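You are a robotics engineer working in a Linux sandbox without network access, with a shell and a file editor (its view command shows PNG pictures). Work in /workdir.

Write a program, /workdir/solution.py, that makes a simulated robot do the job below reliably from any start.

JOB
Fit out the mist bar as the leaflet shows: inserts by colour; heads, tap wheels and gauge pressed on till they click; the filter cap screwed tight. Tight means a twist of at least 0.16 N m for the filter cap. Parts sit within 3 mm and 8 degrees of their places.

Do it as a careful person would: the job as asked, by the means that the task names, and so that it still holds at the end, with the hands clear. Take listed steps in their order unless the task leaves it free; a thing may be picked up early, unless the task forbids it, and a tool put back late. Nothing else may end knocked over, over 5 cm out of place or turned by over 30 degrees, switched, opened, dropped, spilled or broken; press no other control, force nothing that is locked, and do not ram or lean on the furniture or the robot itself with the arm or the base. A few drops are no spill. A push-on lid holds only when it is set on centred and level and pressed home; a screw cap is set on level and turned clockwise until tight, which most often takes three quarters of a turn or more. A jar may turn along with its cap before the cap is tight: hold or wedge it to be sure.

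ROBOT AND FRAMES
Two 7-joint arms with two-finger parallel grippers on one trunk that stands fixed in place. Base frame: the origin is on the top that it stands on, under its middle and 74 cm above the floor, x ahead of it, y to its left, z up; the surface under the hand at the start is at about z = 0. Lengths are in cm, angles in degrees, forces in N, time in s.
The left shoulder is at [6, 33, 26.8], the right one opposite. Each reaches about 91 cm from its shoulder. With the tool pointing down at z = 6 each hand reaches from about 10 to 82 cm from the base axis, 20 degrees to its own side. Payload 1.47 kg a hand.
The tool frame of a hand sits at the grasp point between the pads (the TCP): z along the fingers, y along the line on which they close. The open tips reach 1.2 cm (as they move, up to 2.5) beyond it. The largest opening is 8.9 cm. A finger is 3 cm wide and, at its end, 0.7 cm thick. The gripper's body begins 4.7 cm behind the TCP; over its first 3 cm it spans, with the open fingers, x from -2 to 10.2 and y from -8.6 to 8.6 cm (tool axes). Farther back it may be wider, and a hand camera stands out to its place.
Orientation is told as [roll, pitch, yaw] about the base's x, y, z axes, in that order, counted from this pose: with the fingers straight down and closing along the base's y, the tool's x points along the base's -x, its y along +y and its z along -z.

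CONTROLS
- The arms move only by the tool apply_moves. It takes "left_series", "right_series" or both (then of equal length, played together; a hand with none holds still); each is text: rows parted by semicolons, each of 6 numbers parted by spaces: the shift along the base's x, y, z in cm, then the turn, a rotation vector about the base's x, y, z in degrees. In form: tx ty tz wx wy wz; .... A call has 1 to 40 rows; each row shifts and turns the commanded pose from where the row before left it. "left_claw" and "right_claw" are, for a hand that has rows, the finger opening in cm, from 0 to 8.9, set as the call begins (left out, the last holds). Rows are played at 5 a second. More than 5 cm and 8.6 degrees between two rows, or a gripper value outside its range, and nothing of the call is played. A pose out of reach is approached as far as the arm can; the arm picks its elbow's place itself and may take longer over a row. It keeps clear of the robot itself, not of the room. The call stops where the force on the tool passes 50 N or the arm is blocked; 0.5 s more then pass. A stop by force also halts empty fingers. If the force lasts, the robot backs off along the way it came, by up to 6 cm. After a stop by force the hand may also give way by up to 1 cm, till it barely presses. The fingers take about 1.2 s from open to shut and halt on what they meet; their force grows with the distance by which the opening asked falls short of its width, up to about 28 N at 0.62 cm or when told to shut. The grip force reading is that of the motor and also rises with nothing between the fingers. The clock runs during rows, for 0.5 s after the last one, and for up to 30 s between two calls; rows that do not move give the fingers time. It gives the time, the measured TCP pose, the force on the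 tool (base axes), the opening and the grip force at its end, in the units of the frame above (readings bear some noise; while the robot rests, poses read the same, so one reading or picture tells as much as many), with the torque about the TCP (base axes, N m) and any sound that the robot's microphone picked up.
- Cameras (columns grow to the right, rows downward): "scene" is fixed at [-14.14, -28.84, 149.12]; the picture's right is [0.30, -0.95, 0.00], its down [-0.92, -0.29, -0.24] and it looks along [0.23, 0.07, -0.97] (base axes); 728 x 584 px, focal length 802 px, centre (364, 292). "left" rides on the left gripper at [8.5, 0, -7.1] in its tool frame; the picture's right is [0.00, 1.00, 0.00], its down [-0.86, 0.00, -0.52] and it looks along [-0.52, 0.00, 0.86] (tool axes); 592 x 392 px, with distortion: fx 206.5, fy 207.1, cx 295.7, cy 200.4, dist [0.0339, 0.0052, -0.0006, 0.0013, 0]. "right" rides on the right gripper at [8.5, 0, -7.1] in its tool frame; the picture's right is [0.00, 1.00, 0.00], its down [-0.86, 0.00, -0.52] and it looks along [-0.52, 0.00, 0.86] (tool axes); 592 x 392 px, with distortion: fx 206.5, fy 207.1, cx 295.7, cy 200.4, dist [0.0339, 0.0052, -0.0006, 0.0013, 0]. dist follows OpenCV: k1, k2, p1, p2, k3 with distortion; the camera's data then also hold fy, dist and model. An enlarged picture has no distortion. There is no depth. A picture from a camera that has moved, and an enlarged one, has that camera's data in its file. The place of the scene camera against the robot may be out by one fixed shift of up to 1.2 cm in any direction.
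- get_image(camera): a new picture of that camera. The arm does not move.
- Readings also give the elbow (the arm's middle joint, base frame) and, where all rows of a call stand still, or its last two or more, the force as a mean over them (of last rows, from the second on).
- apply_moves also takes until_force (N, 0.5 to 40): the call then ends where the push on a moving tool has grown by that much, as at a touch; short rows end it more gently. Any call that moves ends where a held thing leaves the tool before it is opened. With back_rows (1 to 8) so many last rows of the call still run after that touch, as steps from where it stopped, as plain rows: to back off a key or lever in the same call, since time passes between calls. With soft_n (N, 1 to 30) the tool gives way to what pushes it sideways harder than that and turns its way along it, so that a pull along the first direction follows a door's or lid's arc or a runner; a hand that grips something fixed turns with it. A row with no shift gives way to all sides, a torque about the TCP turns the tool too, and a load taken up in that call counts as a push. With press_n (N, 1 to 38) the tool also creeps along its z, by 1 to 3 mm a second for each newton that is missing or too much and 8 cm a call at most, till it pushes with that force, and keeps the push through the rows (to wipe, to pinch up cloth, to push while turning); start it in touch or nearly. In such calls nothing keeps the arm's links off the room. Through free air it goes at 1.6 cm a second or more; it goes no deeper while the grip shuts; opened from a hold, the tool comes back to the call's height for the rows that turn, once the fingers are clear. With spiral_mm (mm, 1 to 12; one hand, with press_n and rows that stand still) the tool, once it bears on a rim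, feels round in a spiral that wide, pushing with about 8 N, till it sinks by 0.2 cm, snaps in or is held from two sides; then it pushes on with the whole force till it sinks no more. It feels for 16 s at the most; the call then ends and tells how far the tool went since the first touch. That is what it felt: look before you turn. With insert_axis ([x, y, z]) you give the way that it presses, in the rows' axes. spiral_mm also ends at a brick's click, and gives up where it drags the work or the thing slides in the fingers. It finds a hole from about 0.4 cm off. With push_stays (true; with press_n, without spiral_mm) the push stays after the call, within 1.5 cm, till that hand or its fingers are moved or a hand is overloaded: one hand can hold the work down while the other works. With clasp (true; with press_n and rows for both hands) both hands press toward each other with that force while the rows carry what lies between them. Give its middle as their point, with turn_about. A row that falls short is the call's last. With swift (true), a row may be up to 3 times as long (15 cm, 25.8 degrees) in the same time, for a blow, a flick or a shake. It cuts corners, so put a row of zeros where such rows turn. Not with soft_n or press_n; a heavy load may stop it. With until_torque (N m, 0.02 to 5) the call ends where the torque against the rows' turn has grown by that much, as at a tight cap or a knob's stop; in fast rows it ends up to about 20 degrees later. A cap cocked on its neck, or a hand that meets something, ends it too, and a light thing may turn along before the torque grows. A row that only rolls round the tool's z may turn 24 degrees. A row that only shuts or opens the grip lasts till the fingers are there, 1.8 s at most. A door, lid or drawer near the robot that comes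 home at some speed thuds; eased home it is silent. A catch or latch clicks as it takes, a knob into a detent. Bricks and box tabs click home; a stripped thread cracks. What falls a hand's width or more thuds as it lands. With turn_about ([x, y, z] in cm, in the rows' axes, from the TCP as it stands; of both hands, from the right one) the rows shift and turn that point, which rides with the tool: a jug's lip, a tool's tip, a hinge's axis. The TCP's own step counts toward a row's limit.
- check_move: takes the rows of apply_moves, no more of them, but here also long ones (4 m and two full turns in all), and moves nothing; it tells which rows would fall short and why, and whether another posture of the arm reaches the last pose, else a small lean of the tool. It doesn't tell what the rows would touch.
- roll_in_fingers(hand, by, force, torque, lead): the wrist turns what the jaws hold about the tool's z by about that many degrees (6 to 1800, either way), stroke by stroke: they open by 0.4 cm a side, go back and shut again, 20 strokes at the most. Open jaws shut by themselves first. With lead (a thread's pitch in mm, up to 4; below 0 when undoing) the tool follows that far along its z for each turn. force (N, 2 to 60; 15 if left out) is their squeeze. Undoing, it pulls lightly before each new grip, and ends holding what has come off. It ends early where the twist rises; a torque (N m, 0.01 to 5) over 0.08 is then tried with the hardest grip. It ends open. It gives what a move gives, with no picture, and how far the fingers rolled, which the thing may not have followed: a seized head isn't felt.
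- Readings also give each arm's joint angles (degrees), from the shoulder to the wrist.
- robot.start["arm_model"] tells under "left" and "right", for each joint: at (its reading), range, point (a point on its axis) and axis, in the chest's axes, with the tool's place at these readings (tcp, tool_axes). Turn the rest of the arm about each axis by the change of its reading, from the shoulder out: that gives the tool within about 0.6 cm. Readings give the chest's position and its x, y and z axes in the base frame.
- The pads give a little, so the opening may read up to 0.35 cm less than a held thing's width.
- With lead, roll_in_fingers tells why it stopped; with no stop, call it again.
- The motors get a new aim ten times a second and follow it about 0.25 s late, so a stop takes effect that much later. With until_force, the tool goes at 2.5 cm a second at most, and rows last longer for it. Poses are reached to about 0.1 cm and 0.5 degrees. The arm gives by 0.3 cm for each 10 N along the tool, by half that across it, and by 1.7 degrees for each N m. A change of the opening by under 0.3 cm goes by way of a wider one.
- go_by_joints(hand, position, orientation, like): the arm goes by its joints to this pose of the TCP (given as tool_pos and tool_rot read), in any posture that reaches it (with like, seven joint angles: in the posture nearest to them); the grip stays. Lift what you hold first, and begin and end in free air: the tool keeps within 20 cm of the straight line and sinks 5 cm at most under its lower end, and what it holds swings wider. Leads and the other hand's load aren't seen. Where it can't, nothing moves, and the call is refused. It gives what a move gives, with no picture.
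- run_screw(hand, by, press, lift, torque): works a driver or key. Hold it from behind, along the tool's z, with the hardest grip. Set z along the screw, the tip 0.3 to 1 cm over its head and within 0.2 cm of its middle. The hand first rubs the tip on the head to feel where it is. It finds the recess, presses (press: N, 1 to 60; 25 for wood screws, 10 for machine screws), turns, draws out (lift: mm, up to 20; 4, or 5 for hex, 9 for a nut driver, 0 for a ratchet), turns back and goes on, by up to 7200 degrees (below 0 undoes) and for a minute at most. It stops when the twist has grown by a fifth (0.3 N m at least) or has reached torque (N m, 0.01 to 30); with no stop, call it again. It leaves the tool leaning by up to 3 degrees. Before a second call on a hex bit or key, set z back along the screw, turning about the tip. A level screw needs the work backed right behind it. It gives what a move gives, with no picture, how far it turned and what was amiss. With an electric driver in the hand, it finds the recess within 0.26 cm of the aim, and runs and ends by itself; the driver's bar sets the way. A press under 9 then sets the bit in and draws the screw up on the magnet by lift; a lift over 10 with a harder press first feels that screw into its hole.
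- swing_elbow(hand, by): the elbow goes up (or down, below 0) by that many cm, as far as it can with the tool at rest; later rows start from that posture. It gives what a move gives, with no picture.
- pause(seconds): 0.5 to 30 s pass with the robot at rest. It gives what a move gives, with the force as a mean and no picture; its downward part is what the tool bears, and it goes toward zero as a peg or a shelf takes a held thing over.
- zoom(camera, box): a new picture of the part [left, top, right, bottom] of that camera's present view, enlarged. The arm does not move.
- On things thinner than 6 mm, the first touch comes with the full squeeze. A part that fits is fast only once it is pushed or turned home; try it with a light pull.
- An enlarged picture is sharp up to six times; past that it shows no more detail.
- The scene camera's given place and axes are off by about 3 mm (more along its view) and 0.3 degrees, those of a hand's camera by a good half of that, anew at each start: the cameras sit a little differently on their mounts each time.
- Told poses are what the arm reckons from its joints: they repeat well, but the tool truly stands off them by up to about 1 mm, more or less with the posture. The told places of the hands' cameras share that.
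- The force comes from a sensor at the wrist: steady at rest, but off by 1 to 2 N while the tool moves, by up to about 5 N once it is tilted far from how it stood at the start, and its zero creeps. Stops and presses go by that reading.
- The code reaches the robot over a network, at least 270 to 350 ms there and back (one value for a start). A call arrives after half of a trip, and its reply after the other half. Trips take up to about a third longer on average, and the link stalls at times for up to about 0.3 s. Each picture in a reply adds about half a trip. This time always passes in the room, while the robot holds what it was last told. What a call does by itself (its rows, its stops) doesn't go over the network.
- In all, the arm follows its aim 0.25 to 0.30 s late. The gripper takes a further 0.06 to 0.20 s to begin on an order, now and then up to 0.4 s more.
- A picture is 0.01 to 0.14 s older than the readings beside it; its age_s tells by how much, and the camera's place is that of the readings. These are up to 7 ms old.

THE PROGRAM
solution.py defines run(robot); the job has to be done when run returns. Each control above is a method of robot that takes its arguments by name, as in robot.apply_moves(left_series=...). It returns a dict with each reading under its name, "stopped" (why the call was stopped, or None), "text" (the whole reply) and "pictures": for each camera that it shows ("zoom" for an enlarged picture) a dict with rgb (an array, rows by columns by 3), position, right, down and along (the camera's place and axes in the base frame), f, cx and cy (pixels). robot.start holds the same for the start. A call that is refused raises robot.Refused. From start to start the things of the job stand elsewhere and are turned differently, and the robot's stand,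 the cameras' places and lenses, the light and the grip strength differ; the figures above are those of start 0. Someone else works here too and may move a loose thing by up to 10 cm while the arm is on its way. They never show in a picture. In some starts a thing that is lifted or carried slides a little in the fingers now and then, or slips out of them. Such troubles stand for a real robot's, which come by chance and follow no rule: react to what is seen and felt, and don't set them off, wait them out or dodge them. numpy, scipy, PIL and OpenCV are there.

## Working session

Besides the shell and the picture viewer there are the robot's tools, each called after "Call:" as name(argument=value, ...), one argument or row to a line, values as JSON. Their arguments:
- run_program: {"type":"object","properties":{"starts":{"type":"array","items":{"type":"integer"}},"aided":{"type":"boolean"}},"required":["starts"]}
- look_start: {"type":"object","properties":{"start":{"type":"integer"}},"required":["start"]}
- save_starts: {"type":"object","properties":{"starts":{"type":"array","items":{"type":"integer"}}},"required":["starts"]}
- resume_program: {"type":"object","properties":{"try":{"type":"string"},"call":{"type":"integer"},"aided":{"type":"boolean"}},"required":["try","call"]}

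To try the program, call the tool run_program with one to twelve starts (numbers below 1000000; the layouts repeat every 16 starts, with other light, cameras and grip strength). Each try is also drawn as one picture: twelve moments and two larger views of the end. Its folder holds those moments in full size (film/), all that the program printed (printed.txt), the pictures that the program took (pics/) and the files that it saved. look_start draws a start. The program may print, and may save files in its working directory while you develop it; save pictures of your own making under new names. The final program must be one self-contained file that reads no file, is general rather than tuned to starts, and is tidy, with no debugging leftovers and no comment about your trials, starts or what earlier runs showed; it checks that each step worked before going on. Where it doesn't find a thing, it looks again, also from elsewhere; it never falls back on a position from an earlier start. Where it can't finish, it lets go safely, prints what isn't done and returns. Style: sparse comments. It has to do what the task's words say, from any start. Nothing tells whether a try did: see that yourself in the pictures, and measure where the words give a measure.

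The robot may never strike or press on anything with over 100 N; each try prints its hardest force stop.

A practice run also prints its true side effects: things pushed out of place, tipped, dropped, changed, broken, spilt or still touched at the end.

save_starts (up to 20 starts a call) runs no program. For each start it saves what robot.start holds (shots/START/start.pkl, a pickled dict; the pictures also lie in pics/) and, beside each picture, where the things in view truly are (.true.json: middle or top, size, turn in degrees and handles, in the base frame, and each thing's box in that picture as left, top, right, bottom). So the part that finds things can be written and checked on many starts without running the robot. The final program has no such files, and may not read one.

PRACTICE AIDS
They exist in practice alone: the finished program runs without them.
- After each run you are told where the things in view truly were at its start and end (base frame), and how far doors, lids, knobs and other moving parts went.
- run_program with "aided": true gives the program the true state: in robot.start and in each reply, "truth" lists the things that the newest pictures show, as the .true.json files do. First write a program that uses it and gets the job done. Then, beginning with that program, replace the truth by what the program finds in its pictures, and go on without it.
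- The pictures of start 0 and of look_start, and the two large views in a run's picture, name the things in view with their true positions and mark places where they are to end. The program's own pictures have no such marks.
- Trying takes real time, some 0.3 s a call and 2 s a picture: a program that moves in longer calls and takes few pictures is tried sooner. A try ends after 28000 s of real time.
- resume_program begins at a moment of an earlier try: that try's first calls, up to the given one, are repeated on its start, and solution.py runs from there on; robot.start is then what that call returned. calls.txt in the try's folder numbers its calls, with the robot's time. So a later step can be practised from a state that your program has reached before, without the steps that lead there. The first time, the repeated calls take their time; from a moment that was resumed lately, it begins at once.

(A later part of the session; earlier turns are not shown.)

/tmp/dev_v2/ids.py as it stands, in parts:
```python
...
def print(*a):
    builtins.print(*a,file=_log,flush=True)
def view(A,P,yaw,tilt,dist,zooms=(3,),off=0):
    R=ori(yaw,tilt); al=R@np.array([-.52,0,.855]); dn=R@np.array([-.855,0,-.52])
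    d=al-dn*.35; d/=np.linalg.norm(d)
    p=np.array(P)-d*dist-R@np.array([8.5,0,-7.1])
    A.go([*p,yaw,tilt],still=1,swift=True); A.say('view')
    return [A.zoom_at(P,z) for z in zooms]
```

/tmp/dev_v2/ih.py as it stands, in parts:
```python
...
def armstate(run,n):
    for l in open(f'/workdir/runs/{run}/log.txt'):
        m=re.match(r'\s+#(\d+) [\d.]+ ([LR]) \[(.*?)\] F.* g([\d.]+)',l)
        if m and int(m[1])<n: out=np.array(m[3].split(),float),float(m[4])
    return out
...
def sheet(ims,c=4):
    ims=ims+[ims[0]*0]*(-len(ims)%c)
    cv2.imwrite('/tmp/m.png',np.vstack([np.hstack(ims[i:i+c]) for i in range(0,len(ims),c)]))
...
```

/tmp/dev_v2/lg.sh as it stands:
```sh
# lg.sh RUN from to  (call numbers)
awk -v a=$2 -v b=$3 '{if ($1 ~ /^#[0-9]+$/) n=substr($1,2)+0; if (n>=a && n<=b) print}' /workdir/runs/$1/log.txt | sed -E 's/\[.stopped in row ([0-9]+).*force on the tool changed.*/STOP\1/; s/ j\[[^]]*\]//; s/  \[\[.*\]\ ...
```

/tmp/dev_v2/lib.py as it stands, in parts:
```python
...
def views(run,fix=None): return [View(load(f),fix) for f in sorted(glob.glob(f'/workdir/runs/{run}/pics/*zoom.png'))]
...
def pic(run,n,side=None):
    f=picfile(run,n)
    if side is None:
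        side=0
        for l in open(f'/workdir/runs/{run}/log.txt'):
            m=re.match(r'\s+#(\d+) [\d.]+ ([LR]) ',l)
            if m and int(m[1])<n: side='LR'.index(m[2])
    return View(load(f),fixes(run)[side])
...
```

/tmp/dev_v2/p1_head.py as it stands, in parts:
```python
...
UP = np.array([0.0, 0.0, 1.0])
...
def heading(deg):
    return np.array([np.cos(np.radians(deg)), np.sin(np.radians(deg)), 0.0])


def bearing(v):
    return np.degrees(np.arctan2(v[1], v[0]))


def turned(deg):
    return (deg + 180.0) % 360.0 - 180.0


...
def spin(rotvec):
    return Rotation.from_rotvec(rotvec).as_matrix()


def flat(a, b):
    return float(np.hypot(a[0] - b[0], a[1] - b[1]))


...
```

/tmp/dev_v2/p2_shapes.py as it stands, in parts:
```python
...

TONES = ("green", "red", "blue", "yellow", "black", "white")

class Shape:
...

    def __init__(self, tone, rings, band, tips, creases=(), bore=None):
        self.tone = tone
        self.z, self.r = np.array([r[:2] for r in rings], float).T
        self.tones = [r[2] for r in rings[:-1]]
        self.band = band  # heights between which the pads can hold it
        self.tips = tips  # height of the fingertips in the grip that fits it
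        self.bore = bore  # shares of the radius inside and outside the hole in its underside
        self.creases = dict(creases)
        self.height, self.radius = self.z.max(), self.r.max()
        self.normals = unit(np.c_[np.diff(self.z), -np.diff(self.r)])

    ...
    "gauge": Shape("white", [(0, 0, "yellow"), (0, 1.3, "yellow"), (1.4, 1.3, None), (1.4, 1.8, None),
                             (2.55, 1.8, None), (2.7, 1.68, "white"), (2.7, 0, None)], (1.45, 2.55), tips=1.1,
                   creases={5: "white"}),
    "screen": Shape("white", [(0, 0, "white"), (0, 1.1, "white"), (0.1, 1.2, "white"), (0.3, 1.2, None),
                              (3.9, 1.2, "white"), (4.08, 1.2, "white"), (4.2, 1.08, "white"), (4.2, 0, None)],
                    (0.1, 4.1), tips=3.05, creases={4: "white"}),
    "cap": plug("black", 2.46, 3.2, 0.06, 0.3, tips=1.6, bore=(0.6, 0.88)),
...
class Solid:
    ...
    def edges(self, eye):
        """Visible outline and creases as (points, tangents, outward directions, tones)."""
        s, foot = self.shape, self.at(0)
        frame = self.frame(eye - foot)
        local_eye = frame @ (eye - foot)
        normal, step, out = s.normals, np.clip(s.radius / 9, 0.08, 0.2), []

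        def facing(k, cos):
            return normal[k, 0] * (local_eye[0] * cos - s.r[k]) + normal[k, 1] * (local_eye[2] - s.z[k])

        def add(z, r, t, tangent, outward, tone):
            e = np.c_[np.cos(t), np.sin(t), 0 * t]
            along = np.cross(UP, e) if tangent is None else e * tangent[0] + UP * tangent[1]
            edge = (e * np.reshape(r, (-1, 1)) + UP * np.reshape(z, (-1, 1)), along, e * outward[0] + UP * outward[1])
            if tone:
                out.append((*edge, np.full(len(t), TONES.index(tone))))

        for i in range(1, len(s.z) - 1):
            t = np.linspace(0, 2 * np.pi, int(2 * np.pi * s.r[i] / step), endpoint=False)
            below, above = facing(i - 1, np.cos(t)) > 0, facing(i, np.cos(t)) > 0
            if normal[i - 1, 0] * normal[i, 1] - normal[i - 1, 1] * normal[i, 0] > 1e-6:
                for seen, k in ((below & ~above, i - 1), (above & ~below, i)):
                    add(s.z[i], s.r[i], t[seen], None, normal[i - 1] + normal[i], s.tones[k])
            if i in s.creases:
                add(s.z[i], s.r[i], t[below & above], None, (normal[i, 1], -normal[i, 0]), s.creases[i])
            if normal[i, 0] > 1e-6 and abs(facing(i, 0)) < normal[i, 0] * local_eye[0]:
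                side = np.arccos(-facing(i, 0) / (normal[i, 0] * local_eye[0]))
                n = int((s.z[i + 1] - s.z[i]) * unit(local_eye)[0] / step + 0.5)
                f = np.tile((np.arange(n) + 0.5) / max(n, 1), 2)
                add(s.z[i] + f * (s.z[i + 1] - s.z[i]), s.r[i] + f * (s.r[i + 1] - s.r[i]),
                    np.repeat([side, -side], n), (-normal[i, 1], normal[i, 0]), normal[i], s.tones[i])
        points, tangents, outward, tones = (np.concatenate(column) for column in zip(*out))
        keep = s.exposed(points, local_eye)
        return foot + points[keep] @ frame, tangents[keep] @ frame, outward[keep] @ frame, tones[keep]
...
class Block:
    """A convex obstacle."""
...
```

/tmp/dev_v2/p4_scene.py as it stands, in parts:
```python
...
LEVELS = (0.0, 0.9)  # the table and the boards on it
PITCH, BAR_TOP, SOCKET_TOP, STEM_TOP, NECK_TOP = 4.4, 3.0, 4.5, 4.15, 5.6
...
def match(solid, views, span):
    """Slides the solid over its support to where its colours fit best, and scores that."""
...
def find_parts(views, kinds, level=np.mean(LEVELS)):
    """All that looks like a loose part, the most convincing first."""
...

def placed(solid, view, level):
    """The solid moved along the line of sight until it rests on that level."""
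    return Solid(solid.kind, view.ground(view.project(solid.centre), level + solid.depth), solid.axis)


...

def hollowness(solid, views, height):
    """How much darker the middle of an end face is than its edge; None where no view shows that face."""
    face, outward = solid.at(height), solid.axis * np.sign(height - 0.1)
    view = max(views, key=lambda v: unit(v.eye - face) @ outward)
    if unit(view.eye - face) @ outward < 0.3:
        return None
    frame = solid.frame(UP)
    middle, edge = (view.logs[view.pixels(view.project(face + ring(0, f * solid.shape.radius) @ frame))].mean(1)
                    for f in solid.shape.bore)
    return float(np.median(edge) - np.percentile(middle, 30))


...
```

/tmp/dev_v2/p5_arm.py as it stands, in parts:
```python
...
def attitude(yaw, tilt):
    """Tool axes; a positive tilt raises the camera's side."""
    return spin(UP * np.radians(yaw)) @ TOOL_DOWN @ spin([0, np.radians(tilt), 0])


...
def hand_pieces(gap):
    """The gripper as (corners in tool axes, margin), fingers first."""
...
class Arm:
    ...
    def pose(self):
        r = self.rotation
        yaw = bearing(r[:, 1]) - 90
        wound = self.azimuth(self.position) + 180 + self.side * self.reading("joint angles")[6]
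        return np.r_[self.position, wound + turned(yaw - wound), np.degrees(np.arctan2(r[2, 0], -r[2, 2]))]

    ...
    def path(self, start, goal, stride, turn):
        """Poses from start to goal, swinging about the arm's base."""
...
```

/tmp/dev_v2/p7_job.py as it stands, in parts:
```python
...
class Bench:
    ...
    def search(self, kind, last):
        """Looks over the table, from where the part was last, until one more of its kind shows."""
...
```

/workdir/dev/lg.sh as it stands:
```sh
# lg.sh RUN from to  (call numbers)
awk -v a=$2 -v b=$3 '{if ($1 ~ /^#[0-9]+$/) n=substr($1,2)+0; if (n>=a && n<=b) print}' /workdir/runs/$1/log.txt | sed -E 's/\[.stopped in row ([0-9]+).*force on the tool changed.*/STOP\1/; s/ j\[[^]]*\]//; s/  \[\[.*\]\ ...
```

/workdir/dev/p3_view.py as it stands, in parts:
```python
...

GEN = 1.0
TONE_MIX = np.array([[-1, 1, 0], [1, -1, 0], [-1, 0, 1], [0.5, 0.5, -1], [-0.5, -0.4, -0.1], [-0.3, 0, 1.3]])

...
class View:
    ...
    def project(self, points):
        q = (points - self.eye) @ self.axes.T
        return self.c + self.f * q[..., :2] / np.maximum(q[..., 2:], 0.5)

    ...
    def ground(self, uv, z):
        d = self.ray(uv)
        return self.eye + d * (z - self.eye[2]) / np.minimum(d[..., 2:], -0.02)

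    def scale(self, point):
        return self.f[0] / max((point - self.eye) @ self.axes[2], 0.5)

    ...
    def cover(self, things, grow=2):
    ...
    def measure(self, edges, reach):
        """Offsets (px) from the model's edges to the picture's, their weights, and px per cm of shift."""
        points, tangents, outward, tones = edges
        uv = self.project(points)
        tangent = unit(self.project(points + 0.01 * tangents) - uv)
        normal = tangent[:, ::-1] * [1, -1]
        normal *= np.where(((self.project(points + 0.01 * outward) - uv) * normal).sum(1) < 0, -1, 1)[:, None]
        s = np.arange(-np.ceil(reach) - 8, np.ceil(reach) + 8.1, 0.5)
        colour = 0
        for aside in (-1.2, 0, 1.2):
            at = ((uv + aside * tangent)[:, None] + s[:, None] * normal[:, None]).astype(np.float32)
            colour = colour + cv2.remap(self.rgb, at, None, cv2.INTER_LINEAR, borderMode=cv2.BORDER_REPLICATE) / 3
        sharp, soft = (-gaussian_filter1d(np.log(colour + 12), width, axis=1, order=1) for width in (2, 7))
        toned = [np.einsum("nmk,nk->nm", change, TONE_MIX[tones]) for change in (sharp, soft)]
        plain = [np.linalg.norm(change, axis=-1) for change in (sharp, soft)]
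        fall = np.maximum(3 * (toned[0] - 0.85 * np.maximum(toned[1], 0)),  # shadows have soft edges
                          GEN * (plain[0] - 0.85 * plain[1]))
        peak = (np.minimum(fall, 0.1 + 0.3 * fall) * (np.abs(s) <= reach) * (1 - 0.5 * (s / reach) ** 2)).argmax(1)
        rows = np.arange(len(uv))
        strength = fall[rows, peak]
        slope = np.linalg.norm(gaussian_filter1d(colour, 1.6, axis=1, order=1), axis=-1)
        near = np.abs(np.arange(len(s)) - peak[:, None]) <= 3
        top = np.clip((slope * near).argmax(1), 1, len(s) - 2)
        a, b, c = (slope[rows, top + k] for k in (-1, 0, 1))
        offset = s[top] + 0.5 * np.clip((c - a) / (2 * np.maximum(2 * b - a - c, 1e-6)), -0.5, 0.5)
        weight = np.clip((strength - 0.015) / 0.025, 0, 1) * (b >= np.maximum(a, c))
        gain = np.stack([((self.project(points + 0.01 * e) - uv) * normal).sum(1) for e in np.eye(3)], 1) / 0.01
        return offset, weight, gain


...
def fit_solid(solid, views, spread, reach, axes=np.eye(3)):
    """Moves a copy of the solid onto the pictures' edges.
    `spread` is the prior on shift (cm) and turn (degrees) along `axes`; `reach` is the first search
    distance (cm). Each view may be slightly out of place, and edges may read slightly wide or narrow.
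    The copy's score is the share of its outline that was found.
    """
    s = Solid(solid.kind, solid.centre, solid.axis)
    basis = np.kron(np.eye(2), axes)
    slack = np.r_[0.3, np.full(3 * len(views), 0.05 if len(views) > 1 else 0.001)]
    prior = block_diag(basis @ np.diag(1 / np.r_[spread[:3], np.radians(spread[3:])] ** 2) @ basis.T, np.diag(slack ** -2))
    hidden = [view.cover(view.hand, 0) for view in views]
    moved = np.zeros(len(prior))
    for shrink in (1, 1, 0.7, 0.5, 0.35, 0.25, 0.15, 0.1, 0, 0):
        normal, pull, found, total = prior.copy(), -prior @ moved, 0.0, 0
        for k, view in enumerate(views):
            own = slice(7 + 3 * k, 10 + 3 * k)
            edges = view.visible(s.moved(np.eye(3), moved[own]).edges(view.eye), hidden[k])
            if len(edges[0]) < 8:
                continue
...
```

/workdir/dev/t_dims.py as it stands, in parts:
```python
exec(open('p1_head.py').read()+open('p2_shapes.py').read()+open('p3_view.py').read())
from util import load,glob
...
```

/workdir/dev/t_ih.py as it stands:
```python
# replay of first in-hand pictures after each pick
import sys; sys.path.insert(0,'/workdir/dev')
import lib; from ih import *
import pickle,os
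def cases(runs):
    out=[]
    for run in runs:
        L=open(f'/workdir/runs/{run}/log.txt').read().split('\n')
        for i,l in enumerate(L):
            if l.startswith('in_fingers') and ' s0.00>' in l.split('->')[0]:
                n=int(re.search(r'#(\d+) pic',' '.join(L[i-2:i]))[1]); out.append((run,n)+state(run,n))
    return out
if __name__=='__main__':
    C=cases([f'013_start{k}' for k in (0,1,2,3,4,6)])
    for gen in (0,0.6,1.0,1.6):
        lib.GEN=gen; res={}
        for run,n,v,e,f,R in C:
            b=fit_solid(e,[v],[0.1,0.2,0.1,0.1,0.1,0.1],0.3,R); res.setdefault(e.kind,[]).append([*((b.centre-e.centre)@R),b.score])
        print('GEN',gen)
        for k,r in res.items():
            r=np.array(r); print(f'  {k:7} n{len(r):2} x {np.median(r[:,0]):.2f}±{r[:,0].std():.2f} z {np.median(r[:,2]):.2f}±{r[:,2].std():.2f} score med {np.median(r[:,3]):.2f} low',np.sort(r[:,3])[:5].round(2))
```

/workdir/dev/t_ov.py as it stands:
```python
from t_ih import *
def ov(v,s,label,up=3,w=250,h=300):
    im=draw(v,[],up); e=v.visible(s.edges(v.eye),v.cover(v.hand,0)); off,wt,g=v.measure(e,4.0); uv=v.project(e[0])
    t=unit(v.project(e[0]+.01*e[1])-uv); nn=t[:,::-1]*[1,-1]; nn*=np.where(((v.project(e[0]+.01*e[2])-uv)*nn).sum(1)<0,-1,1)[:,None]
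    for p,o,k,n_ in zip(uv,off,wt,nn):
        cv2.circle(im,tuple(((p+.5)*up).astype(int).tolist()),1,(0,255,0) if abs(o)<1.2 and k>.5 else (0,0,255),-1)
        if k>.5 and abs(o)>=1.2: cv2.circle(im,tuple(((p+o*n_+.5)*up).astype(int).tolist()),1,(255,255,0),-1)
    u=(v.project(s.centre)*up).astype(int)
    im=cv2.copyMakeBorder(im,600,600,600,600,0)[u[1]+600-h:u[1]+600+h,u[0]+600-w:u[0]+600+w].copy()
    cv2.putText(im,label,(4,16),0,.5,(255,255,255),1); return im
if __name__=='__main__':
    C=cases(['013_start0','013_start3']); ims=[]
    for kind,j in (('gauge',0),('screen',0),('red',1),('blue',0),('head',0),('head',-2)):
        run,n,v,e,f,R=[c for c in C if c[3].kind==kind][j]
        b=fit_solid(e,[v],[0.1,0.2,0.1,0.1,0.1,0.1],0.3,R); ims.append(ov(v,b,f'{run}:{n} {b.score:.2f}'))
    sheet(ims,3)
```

View /tmp/m.png

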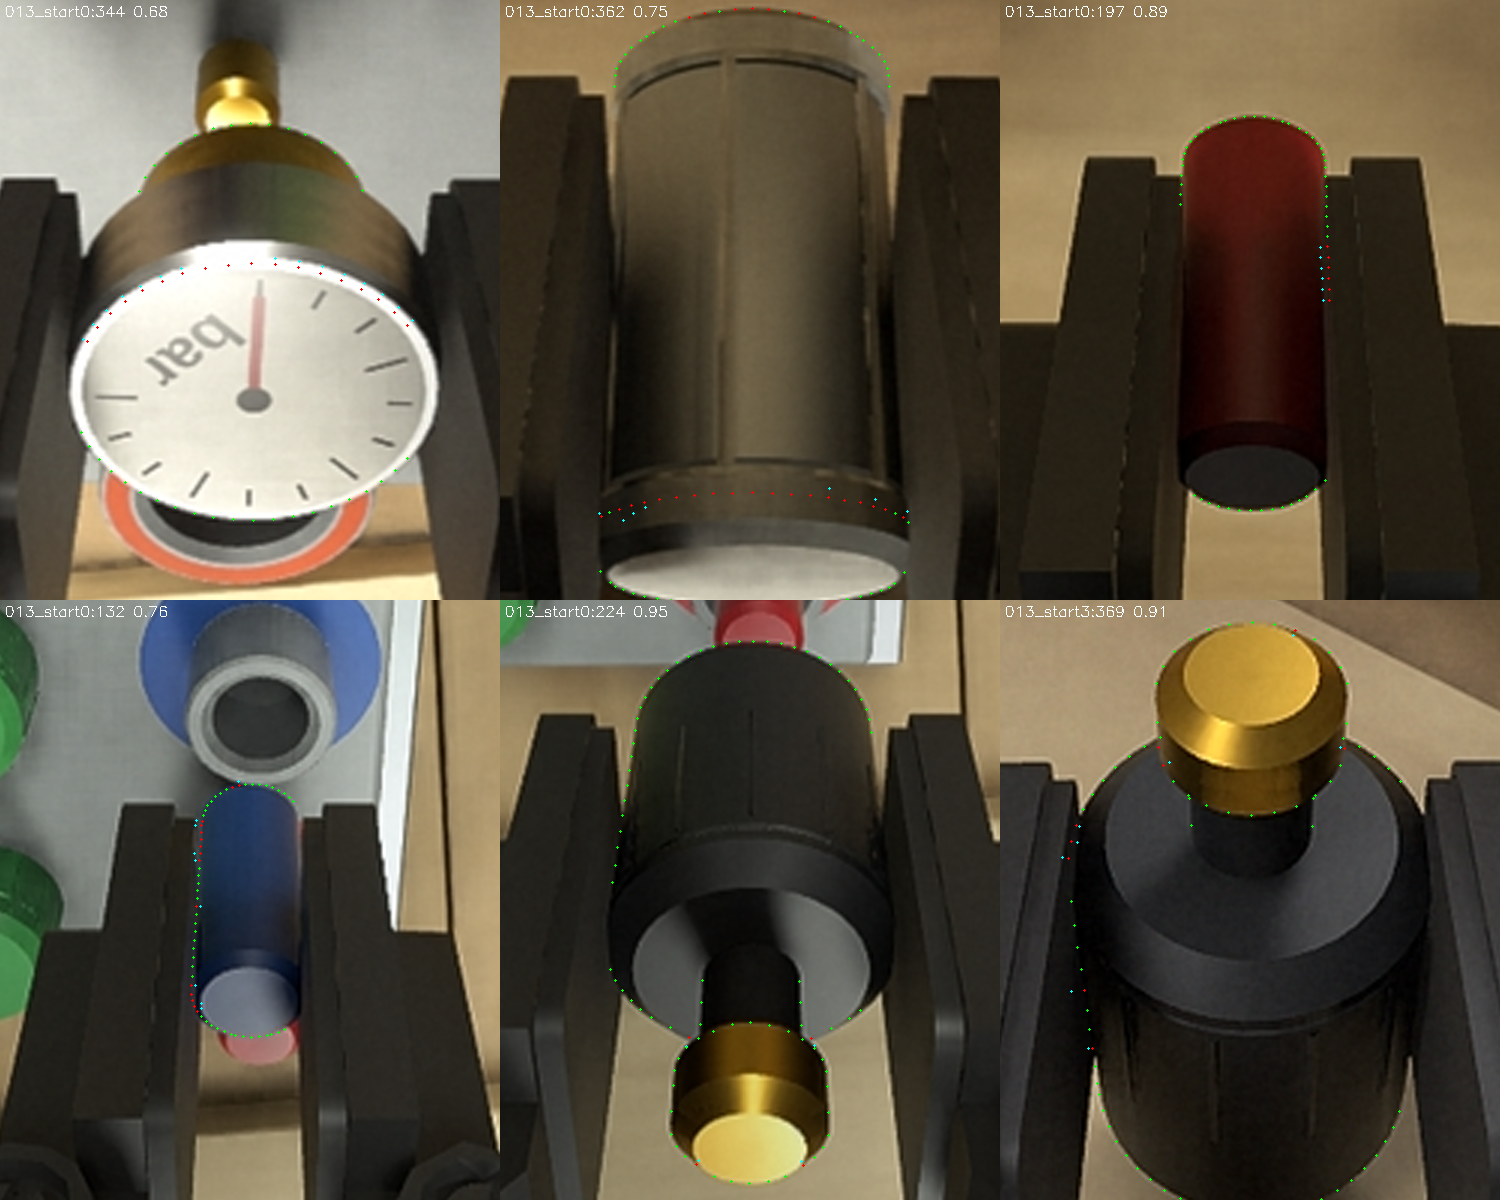

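```bash
cd /workdir/dev && python3 - <<'E'
p='p2_shapes.py'; s=open(p).read()
s=s.replace('TONES = ("green", "red", "blue", "yellow", "black", "white")','TONES = ("green", "red", "blue", "yellow", "black", "white", None)')
s=s.replace('''            if tone:
                out.append((*edge, np.full(len(t), TONES.index(tone))))''','''            out.append((*edge, np.full(len(t), TONES.index(tone))))''')
s=s.replace('''            if i in s.creases:
                add(s.z[i], s.r[i], t[below & above], None, (normal[i, 1], -normal[i, 0]), s.creases[i])
''','')
s=s.replace('rings, band, tips, creases=(), bore=None','rings, band, tips, bore=None').replace('        self.creases = dict(creases)\n','')
s=s.replace(''', tips=1.1,
                   creases={5: "white"}),''',', tips=1.1),').replace(', creases={4: "white"}','')
s=s.replace('Visible outline and creases as','The visible outline as')
open(p,'w').write(s)
p='p3_view.py'; s=open(p).read()
s=s.replace('TONE_MIX = np.array([[-1, 1, 0], [1, -1, 0], [-1, 0, 1], [0.5, 0.5, -1], [-0.5, -0.4, -0.1], [-0.3, 0, 1.3]])','''TONE_MIX = np.array([[-1, 1, 0], [1, -1, 0], [-1, 0, 1], [0.5, 0.5, -1], [-0.5, -0.4, -0.1], [-0.3, 0, 1.3],
                     [0, 0, 0]])''')
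s=s.replace('hidden = [view.cover(view.hand, 0) for view in views]','hidden = [view.cover(view.hand, int(GROW * view.scale(s.centre))) for view in views]').replace('GEN = 1.0','GEN = 1.0\nGROW = 0.2')
open(p,'w').write(s)
E
sed -i 's/for gen in (0,0.6,1.0,1.6):/for gen,lib.GROW in ((1.0,0.1),(1.0,0.2),(1.0,0.3),(1.6,0.2)):/; s/print(.GEN.,gen)/print("GEN",gen,lib.GROW)/' t_ih.py; python3 t_ih.py
```

```text
GEN 1.0 0.1
  wheel   n39 x -0.04±0.07 z -0.01±0.04 score med 1.00 low [0.64 0.72 0.78 0.81 0.96]
  red     n16 x -0.01±0.05 z -0.01±0.03 score med 0.84 low [0.69 0.76 0.76 0.78 0.81]
  blue    n24 x -0.01±0.03 z 0.02±0.04 score med 0.85 low [0.7  0.71 0.75 0.77 0.79]
  yellow  n 8 x 0.02±0.04 z 0.01±0.05 score med 0.93 low [0.8  0.84 0.86 0.9  0.95]
  head    n40 x -0.07±0.07 z 0.07±0.05 score med 0.93 low [0.78 0.78 0.81 0.81 0.83]
  gauge   n 7 x -0.07±0.05 z -0.00±0.03 score med 0.93 low [0.91 0.92 0.93 0.93 0.95]
  screen  n 9 x -0.05±0.04 z 0.01±0.05 score med 0.78 low [0.55 0.75 0.77 0.77 0.78]
  cap     n 8 x -0.05±0.09 z 0.04±0.09 score med 0.96 low [0.89 0.93 0.94 0.94 0.99]
GEN 1.0 0.2
  wheel   n39 x -0.03±0.07 z -0.01±0.04 score med 1.00 low [0.64 0.68 0.82 0.86 0.96]
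  red     n16 x -0.00±0.06 z -0.04±0.05 score med 0.93 low [0.6  0.79 0.81 0.83 0.87]
  blue    n24 x -0.00±0.04 z 0.02±0.05 score med 0.96 low [0.82 0.84 0.85 0.85 0.86]
  yellow  n 8 x 0.03±0.05 z 0.01±0.09 score med 0.99 low [0.94 0.95 0.96 0.97 1.  ]
  head    n40 x -0.07±0.07 z 0.08±0.05 score med 0.93 low [0.77 0.77 0.78 0.79 0.84]
  gauge   n 7 x -0.07±0.05 z -0.01±0.04 score med 0.93 low [0.91 0.91 0.93 0.93 0.95]
  screen  n 9 x -0.05±0.04 z 0.01±0.05 score med 0.82 low [0.58 0.75 0.77 0.78 0.82]
  cap     n 8 x -0.05±0.09 z 0.05±0.09 score med 0.97 low [0.93 0.95 0.95 0.95 0.98]
GEN 1.0 0.3
  wheel   n39 x -0.02±0.07 z -0.02±0.04 score med 1.00 low [0.62 0.67 0.86 0.9  0.95]
  red     n16 x -0.00±0.06 z -0.05±0.06 score med 0.92 low [0.65 0.76 0.88 0.88 0.88]
  blue    n24 x -0.00±0.04 z 0.02±0.05 score med 1.00 low [0.74 0.76 0.76 0.79 0.89]
  yellow  n 8 x 0.04±0.05 z -0.00±0.09 score med 1.00 low [0.95 1.   1.   1.   1.  ]
  head    n40 x -0.07±0.07 z 0.08±0.05 score med 0.92 low [0.71 0.74 0.77 0.77 0.83]
  gauge   n 7 x -0.07±0.05 z -0.00±0.04 score med 0.92 low [0.9  0.92 0.92 0.92 0.95]
  screen  n 9 x -0.05±0.04 z 0.02±0.04 score med 0.85 low [0.62 0.73 0.84 0.85 0.85]
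  cap     n 8 x -0.05±0.09 z 0.05±0.09 score med 0.99 low [0.93 0.95 0.98 0.98 0.99]
GEN 1.6 0.2
  wheel   n39 x -0.03±0.07 z -0.01±0.04 score med 1.00 low [0.69 0.71 0.82 0.86 0.97]
  red     n16 x -0.00±0.06 z -0.04±0.05 score med 0.95 low [0.61 0.88 0.91 0.91 0.93]
  blue    n24 x -0.00±0.04 z 0.02±0.05 score med 0.96 low [0.82 0.84 0.84 0.85 0.85]
  yellow  n 8 x 0.03±0.05 z 0.01±0.09 score med 0.99 low [0.94 0.95 0.96 0.97 1.  ]
  head    n40 x -0.07±0.07 z 0.07±0.05 score med 0.93 low [0.78 0.79 0.79 0.82 0.82]
  gauge   n 7 x -0.07±0.05 z -0.01±0.04 score med 0.93 low [0.91 0.92 0.93 0.93 0.96]
  screen  n 9 x -0.05±0.04 z 0.02±0.05 score med 0.86 low [0.68 0.82 0.83 0.84 0.86]
  cap     n 8 x -0.05±0.09 z 0.05±0.09 score med 0.97 low [0.94 0.95 0.95 0.95 0.98]
```

```bash
cd /workdir/dev && python3 - <<'E'
p='p3_view.py'; s=open(p).read()
s=s.replace('GEN = 1.0\nGROW = 0.2\n','').replace('GEN * (plain[0] - 0.85 * plain[1])','1.2 * (plain[0] - 0.85 * plain[1])').replace('int(GROW * view','int(0.2 * view')
open(p,'w').write(s)
p='p4_scene.py'; s=open(p).read()
old=s[s.index('def placed('):s.index('def hollowness')]
new='''def placed(solid, axis, view, level):
    """The solid with that axis, moved along the line of sight until it rests on that level."""
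    solid = Solid(solid.kind, solid.centre, axis)
    return Solid(solid.kind, view.ground(view.project(solid.centre), level + solid.depth), axis)


def locate(guess, views):
    """The pose that fits close-up pictures best; a part that rests level is preferred to a tilted one."""
    def level_fits(axes):
        return [fit_solid(placed(guess, axis, views[0], level), views, [0.4, 0.4, 0.001, 0.01, 0.01, 15], 0.4)
                for axis in axes for level in levels]

    def free_fits(starts):
        return [fit_solid(start, views, [0.4, 0.4, 0.4, 15, 15, 15], 0.4) for start in starts]

    def ranked(solids):
        return sorted(solids, key=lambda s: -s.score)

    levels = LEVELS + (BAR_TOP,) * bool(guess.centre[2] - guess.depth > 2)
    ends = (1, -1) if guess.kind in ("head", "gauge") else (1,)
    lying = abs(guess.axis[2]) < 0.7
    level = ranked(level_fits([end * heading(bearing(guess.axis)) for end in ends] if lying else [UP * np.sign(guess.axis[2])]))
    free = ranked(free_fits([guess] + level[:2]))
    if max(level[0].score, free[0].score) < 0.8:
        level = ranked(level + level_fits([end * axis for end in ends for axis in [UP, *map(heading, range(0, 180, 30))]]))
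        free = ranked(free + free_fits(free[:1] + level[:3]))
    off_level = abs(turned(4 * free[0].lean)) > 4 * 5 or abs(free[0].centre[2] - level[0].centre[2]) > 0.5
    return free[0] if off_level and free[0].score > level[0].score + 0.07 else level[0]


def in_fingers(expected, view, axes):
    """Where a held part is: as gripped, unless the picture shows that it has slid or turned."""
    best = fit_solid(expected, [view], [0.1, 0.2, 0.03, 0.1, 0.1, 0.1], 0.3, axes)
    strayed = abs((best.centre - expected.centre) @ axes[:, 0]) > 0.2
    if best.score > 0.75 and not strayed:
        return best
    ranked = [(0.4, expected), (best.score - 0.1 * strayed, best)]
    for slide in (0.3, 0.8, 1.3, -0.3, -0.8):
        guess = Solid(expected.kind, expected.centre - slide * UP, expected.axis)
        solid = fit_solid(guess, [view], [0.07, 0.2, 0.4, 0.1, 0.1, 0.1], 0.3, axes)
        ranked.append((solid.score - 0.07, solid))
    for turn in (7, -7, 16, -16, 28, -28):
        guess = Solid(expected.kind, expected.centre, spin(axes[:, 1] * np.radians(turn)) @ expected.axis)
        solid = fit_solid(guess, [view], [0.3, 0.2, 0.3, 0.1, 5, 0.1], 0.4, axes)
        ranked.append((solid.score - 0.2, solid))
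    return max(ranked, key=lambda entry: entry[0])[1]


'''
s=s.replace(old,new); open(p,'w').write(s)
E
cat > t_loc.py <<'E'
# replay examine + hover
from ih import *
import pickle
def episodes(run):
    L=open(f'/workdir/runs/{run}/log.txt').read().split('\n'); out=[]; pics=[]
    for i,l in enumerate(L):
        m=re.match(r'\s+#(\d+) pic',l)
        if m:
            pics.append(int(m[1]))
            if any(x.startswith(('in_fingers','search','survey','fit_bar')) for x in L[i+1:i+2]): pics=[]
        if l.startswith('!!'): pics=[]
        if l.startswith('examine'):
            k=3 if l.rstrip().endswith('[  ]]') else 1
            nxt=[x for x in L[i+1:i+9] if re.match(r'\s+#\d+ pic',x)]
            hov=[x for x in L[i+1:i+9] if x.startswith('resting <')]
            out.append((pics[-k:],int(re.search(r'\d+',nxt[0])[0]) if nxt and hov else None,solid(l.split('->')[0]),solid(l.split('->')[1]),solid(hov[0].split('->')[1]) if hov else None)); pics=[]
    return out
def hv(run,n):
    v=pic(run,n); pose,gap=armstate(run,n); R=attitude(*pose[3:]); v.hand=[Block(pose[:3]+c@R.T) for c,_ in hand_pieces(gap)[:6]]; return v
def f(s): return f"[{s.centre[0]:.2f} {s.centre[1]:.2f} {s.centre[2]:.2f}] l{s.lean:.0f} s{s.score:.2f}"
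if __name__=='__main__':
  for run in sys.argv[1:]:
    seen=set()
    for ns,h,g,ex,ho in episodes(run):
        key=(g.kind,round(g.centre[0]/1.5),round(g.centre[1]/1.5))
        if key in seen or h is None: continue
        seen.add(key)
        V=[hv(run,n) for n in ns]; H=hv(run,h)
        found=[p for p in find_parts(V[:1],[g.kind]) if flat(p.centre,g.centre)<1.5]
        if not found: print(run,ns,g.kind,'NOT FOUND'); continue
        a=locate(found[0],V[:1]); b=locate(a,V) if len(V)>1 else a; c=locate(b,V+[H])
        d=fit_solid(c,[H],[0.2,0.2,0.001,0.01,0.01,0.01],0.2)
        odd=np.linalg.norm(d.centre-ho.centre)>0.12 or abs(d.lean-ho.lean)>3 or min(c.score,d.score)<0.8 or abs(a.centre[2]-d.centre[2])>.2
        if odd or '-a' in sys.argv: print(run[4:],ns,h,g.kind,f'det{found[0].score:.2f}',f(a),'|',f(b) if len(V)>1 else '','|',f(c),f'{d.score:.2f}','OLD',f(ho))
    print(run,len(seen))
E
(python3 t_loc.py 013_start0 013_start1 013_start2 > /tmp/a.txt & python3 t_loc.py 013_start3 013_start4 013_start6 > /tmp/b.txt; wait); cat /tmp/a.txt /tmp/b.txt
```

```text
start0 [61] 63 wheel det0.99 [44.92 20.38 0.86] l0 s0.95 |  | [44.98 20.24 1.76] l0 s0.95 1.00 OLD [44.98 20.21 1.76] l0 s0.94
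start0 [73] 75 wheel det0.95 [36.27 22.21 0.86] l0 s0.95 |  | [36.32 22.10 1.76] l0 s0.91 0.94 OLD [36.32 22.09 1.76] l0 s0.86
start0 [141] 144 yellow det0.93 [21.00 -20.00 2.40] l0 s0.97 |  | [21.01 -20.36 1.50] l0 s0.97 0.98 OLD [21.02 -20.34 1.50] l0 s0.98
start0 [338] 340 gauge det0.39 [17.96 13.95 0.41] l2 s1.00 |  | [17.93 13.78 1.35] l0 s0.71 0.80 OLD [17.94 13.82 1.35] l0 s0.93
start0 [350] 357 screen det0.94 [12.45 25.84 2.10] l0 s0.76 |  | [12.41 25.83 2.10] l0 s0.73 0.69 OLD [12.41 25.83 2.10] l0 s0.50
start0 [366] 369 screen det0.97 [20.85 18.80 3.00] l0 s0.97 |  | [20.93 18.91 2.10] l0 s0.86 0.81 OLD [20.92 18.91 2.10] l0 s0.75
start0 [386] 388 cap det0.74 [53.03 21.30 1.60] l0 s0.75 |  | [52.77 21.28 2.12] l14 s0.93 0.92 OLD [52.77 21.31 2.11] l14 s0.93
013_start0 22
start1 [86] 88 wheel det0.94 [48.95 43.61 0.86] l0 s0.91 |  | [49.00 43.48 1.76] l0 s0.96 1.00 OLD [49.00 43.48 1.76] l0 s0.97
start1 [128] 130 blue det0.64 [33.42 -5.49 1.50] l0 s0.94 |  | [33.42 -5.35 2.40] l0 s0.96 0.98 OLD [33.43 -5.33 2.40] l0 s0.98
start1 [144, 146, 148] 152 yellow det0.95 [23.59 0.95 0.60] l90 s0.92 | [23.57 0.93 0.60] l90 s0.96 | [23.63 0.88 0.60] l90 s0.92 0.71 OLD [23.79 0.73 0.60] l90 s0.90
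start1 [203] 205 blue det0.66 [38.31 -6.60 1.50] l0 s0.91 |  | [38.36 -6.48 2.40] l0 s0.95 1.00 OLD [38.38 -6.45 2.40] l0 s1.00
start1 [215] 217 blue det0.63 [41.48 -6.76 1.91] l6 s1.00 |  | [41.55 -6.55 2.40] l0 s0.95 1.00 OLD [41.57 -6.53 2.40] l0 s1.00
start1 [414] 416 gauge det0.53 [31.46 50.15 1.35] l0 s1.00 |  | [31.52 50.08 2.25] l0 s0.77 0.61 OLD [31.59 50.06 2.25] l0 s0.49
start1 [427] 429 screen det0.95 [28.66 36.63 2.10] l0 s0.97 |  | [28.69 36.65 2.10] l0 s0.79 0.74 OLD [28.71 36.65 2.10] l0 s0.58
start1 [458] 460 screen det0.72 [37.05 47.29 3.00] l0 s0.71 |  | [36.98 47.45 2.90] l5 s0.88 0.90 OLD [37.06 47.30 3.00] l0 s0.50
013_start1 25
start2 [35] 38 wheel det0.95 [22.57 26.14 1.76] l0 s0.97 |  | [22.41 26.44 0.86] l0 s0.94 0.94 OLD [22.45 26.39 0.86] l0 s0.93
start2 [47] 49 wheel det0.90 [29.45 26.55 1.07] l5 s1.00 |  | [29.43 26.53 0.86] l0 s0.40 0.00 OLD [29.46 26.52 0.86] l0 s0.00
start2 [97] 99 wheel det0.96 [36.38 40.15 0.86] l0 s0.98 |  | [36.51 40.08 1.76] l0 s0.93 0.97 OLD [36.55 40.06 1.76] l0 s0.92
start2 [133] 135 wheel det0.99 [18.97 53.44 0.86] l0 s1.00 |  | [18.98 53.45 0.86] l0 s0.87 0.76 OLD [19.01 53.46 0.86] l0 s0.78
start2 [145] 147 wheel det0.98 [29.38 57.69 0.86] l0 s0.98 |  | [29.43 57.70 0.86] l0 s0.88 0.78 OLD [29.51 57.70 0.86] l0 s0.78
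start2 [162] 164 red det0.94 [33.20 -21.50 1.50] l0 s0.95 |  | [33.23 -21.37 2.40] l0 s0.99 1.00 OLD [33.23 -21.37 2.40] l0 s1.00
start2 [246] 249 blue det0.95 [23.98 -30.66 1.50] l0 s1.00 |  | [24.23 -30.38 2.40] l0 s1.00 1.00 OLD [24.20 -30.39 2.40] l0 s1.00
start2 [263] 265 red det0.81 [7.27 -11.17 2.40] l0 s0.87 |  | [7.38 -11.26 1.50] l0 s0.91 0.96 OLD [7.39 -11.25 1.50] l0 s0.96
start2 [357] 359 gauge det0.51 [30.80 6.67 -0.87] l3 s1.00 |  | [30.67 6.49 1.35] l0 s0.80 0.71 OLD [30.64 6.51 1.35] l0 s0.82
start2 [369] 372 screen det0.83 [17.56 34.87 2.10] l0 s0.63 |  | [17.55 34.87 2.10] l0 s0.67 0.72 OLD [17.59 34.85 2.10] l0 s0.58
start2 [382] 384 screen det0.84 [27.88 35.65 2.07] l5 s0.92 |  | [27.95 35.55 2.92] l4 s0.72 0.70 OLD [27.94 35.55 3.00] l0 s0.26
013_start2 25
start3 [95] 98 wheel det0.97 [18.19 26.83 0.86] l0 s1.00 |  | [18.19 26.84 0.86] l0 s0.48 0.01 OLD [18.20 26.84 0.86] l0 s0.00
start3 [128] 130 wheel det0.88 [32.91 40.95 1.52] l6 s1.00 |  | [32.98 40.85 1.76] l0 s0.92 0.93 OLD [33.01 40.80 1.76] l0 s0.92
start3 [154] 156 red det0.77 [36.89 -30.78 1.50] l0 s0.93 |  | [36.97 -30.67 2.40] l0 s0.97 1.00 OLD [36.98 -30.65 2.40] l0 s1.00
start3 [170] 172 blue det0.73 [32.87 -15.06 2.40] l0 s0.87 |  | [32.85 -15.17 1.50] l0 s0.94 0.99 OLD [32.86 -15.15 1.50] l0 s0.99
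start3 [233] 236 blue det0.91 [18.14 -32.85 2.40] l0 s1.00 |  | [17.66 -33.10 1.50] l0 s0.98 0.97 OLD [17.70 -33.07 1.50] l0 s0.97
start3 [267] 270 red det0.93 [26.37 -29.98 1.50] l0 s0.96 |  | [26.66 -29.68 2.40] l0 s0.98 1.00 OLD [26.68 -29.64 2.40] l0 s1.00
start3 [283] 285 head det0.85 [29.59 -2.93 2.70] l0 s0.99 |  | [29.58 -2.91 2.70] l0 s0.88 0.80 OLD [29.57 -2.88 2.70] l0 s0.80
start3 [342, 344, 346] 349 head det0.51 [27.36 -39.21 1.40] l90 s0.59 | [27.38 -39.23 1.40] l90 s0.38 | [27.36 -39.24 1.40] l90 s0.38 0.39 OLD [27.73 -39.14 1.40] l90 s0.57
start3 [387] 389 gauge det0.43 [38.25 52.66 0.30] l1 s1.00 |  | [38.11 52.69 0.83] l9 s0.82 0.72 OLD [38.45 52.66 1.35] l0 s0.39
start3 [404] 406 screen det0.98 [49.00 23.33 2.10] l0 s1.00 |  | [48.98 23.33 2.10] l0 s0.79 0.66 OLD [48.98 23.31 2.10] l0 s0.69
013_start3 24
start4 [71] 73 wheel det0.90 [39.19 70.93 1.76] l0 s0.89 |  | [39.10 70.97 0.86] l0 s0.91 0.93 OLD [39.16 70.95 0.86] l0 s0.91
start4 [83, 85, 87] 90 wheel det0.74 [24.78 63.74 1.20] l90 s0.72 | [24.63 63.72 1.20] l90 s0.85 | [24.63 63.71 1.20] l90 s0.84 0.74 OLD [24.66 63.72 1.20] l90 s0.81
start4 [100] 102 wheel det0.87 [26.50 55.05 1.76] l0 s0.95 |  | [26.50 55.06 1.76] l0 s0.44 0.00 OLD [26.55 55.06 1.76] l0 s0.00
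start4 [126] 128 red det0.83 [35.43 -14.27 1.50] l0 s0.93 |  | [35.46 -14.15 2.40] l0 s0.97 1.00 OLD [35.45 -14.15 2.40] l0 s1.00
start4 [187] 189 red det0.88 [11.69 -2.41 2.40] l0 s0.93 |  | [11.75 -2.51 1.50] l0 s0.91 0.93 OLD [11.75 -2.50 1.50] l0 s0.93
start4 [252, 254, 256] 259 head det0.76 [52.71 -11.98 1.40] l90 s0.92 | [52.72 -11.99 1.40] l90 s0.89 | [52.72 -11.99 1.40] l90 s0.86 0.77 OLD [52.66 -12.01 1.40] l90 s0.75
013_start4 [309] gauge NOT FOUND
013_start4 23
start6 [36] 38 wheel det0.95 [29.74 -2.45 0.86] l0 s0.95 |  | [29.74 -2.45 0.86] l0 s0.45 0.02 OLD [29.74 -2.43 0.86] l0 s0.00
start6 [67, 69, 71] 74 wheel det0.63 [51.09 20.42 1.82] l14 s0.82 | [51.03 20.45 1.20] l25 s0.86 | [51.03 20.45 1.28] l32 s0.91 0.90 OLD [50.98 20.36 1.28] l31 s0.56
start6 [124] 126 wheel det0.96 [15.91 -12.49 1.76] l0 s0.97 |  | [15.98 -12.58 0.86] l0 s0.86 0.79 OLD [15.98 -12.55 0.86] l0 s0.76
start6 [137, 139, 141] 144 wheel det0.61 [46.92 31.70 1.81] l16 s0.95 | [46.87 31.74 1.20] l21 s0.85 | [46.87 31.75 1.20] l21 s0.87 0.91 OLD [46.86 31.78 1.28] l28 s0.93
start6 [167] 169 red det0.76 [34.41 -38.70 2.40] l0 s0.98 |  | [34.39 -38.71 2.40] l0 s0.99 1.00 OLD [34.12 -39.20 1.50] l0 s0.74
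start6 [202] 204 blue det0.67 [23.28 -13.43 2.40] l0 s0.89 |  | [23.30 -13.55 1.50] l0 s0.90 0.95 OLD [23.29 -13.56 1.50] l0 s0.94
start6 [235] 237 blue det0.81 [26.23 -43.34 1.86] l6 s1.00 |  | [26.41 -43.23 2.40] l0 s0.89 0.90 OLD [26.43 -43.21 2.40] l0 s0.90
start6 [510] 513 gauge det0.75 [17.57 17.33 1.35] l0 s0.76 |  | [17.55 17.36 1.35] l0 s0.74 0.69 OLD [17.56 17.34 1.35] l0 s0.78
start6 [524] 526 screen det0.94 [48.23 -7.36 3.00] l0 s0.92 |  | [48.33 -7.43 2.10] l0 s0.80 0.74 OLD [48.43 -7.48 2.10] l0 s0.49
013_start6 24
```

```bash
cd /workdir/dev && cat > /tmp/t4.py <<'E'
import sys; sys.path.insert(0,'/workdir/dev')
from t_loc import *
from t_ov import ov
def S(k,c,l=0,h=0): return Solid(k,np.array(c,float),UP*np.cos(np.radians(l))+heading(h)*np.sin(np.radians(l)))
ims=[]
for run,ns,s in (('013_start2',(357,359),S('gauge',[30.67,6.49,1.35])),('013_start3',(387,389),S('gauge',[38.3,52.66,1.35])),('013_start6',(67,69,71,74),S('wheel',[51.03,20.45,1.28],32,-174)),('013_start3',(342,344,346,349),S('head',[27.73,-39.14,1.4],90,180))):
    for n in ns: ims.append(ov(hv(run,n),s,f'{run}:{n}',3,190,200))
sheet(ims,4)
E
python3 /tmp/t4.py; sh lg.sh 013_start3 346 350 | grep -E 'exam|rest'
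```

```text
resting <head [27.72 -39.23 1.39] l89.3 h-90 s0.72>  -> <head [27.71 -39.21 1.40] l90.0 h-89 s0.78>
examine  R <head [27.95 -39.32 1.58] l90.0 h-90 s0.89> -76.11 False -> [<head [27.71 -39.21 1.40] l90.0 h-89 s0.78> [  ]]
resting <head [27.73 -39.23 1.37] l90.3 h-89 s0.68>  -> <head [27.73 -39.14 1.40] l90.0 h-89 s0.57>
```

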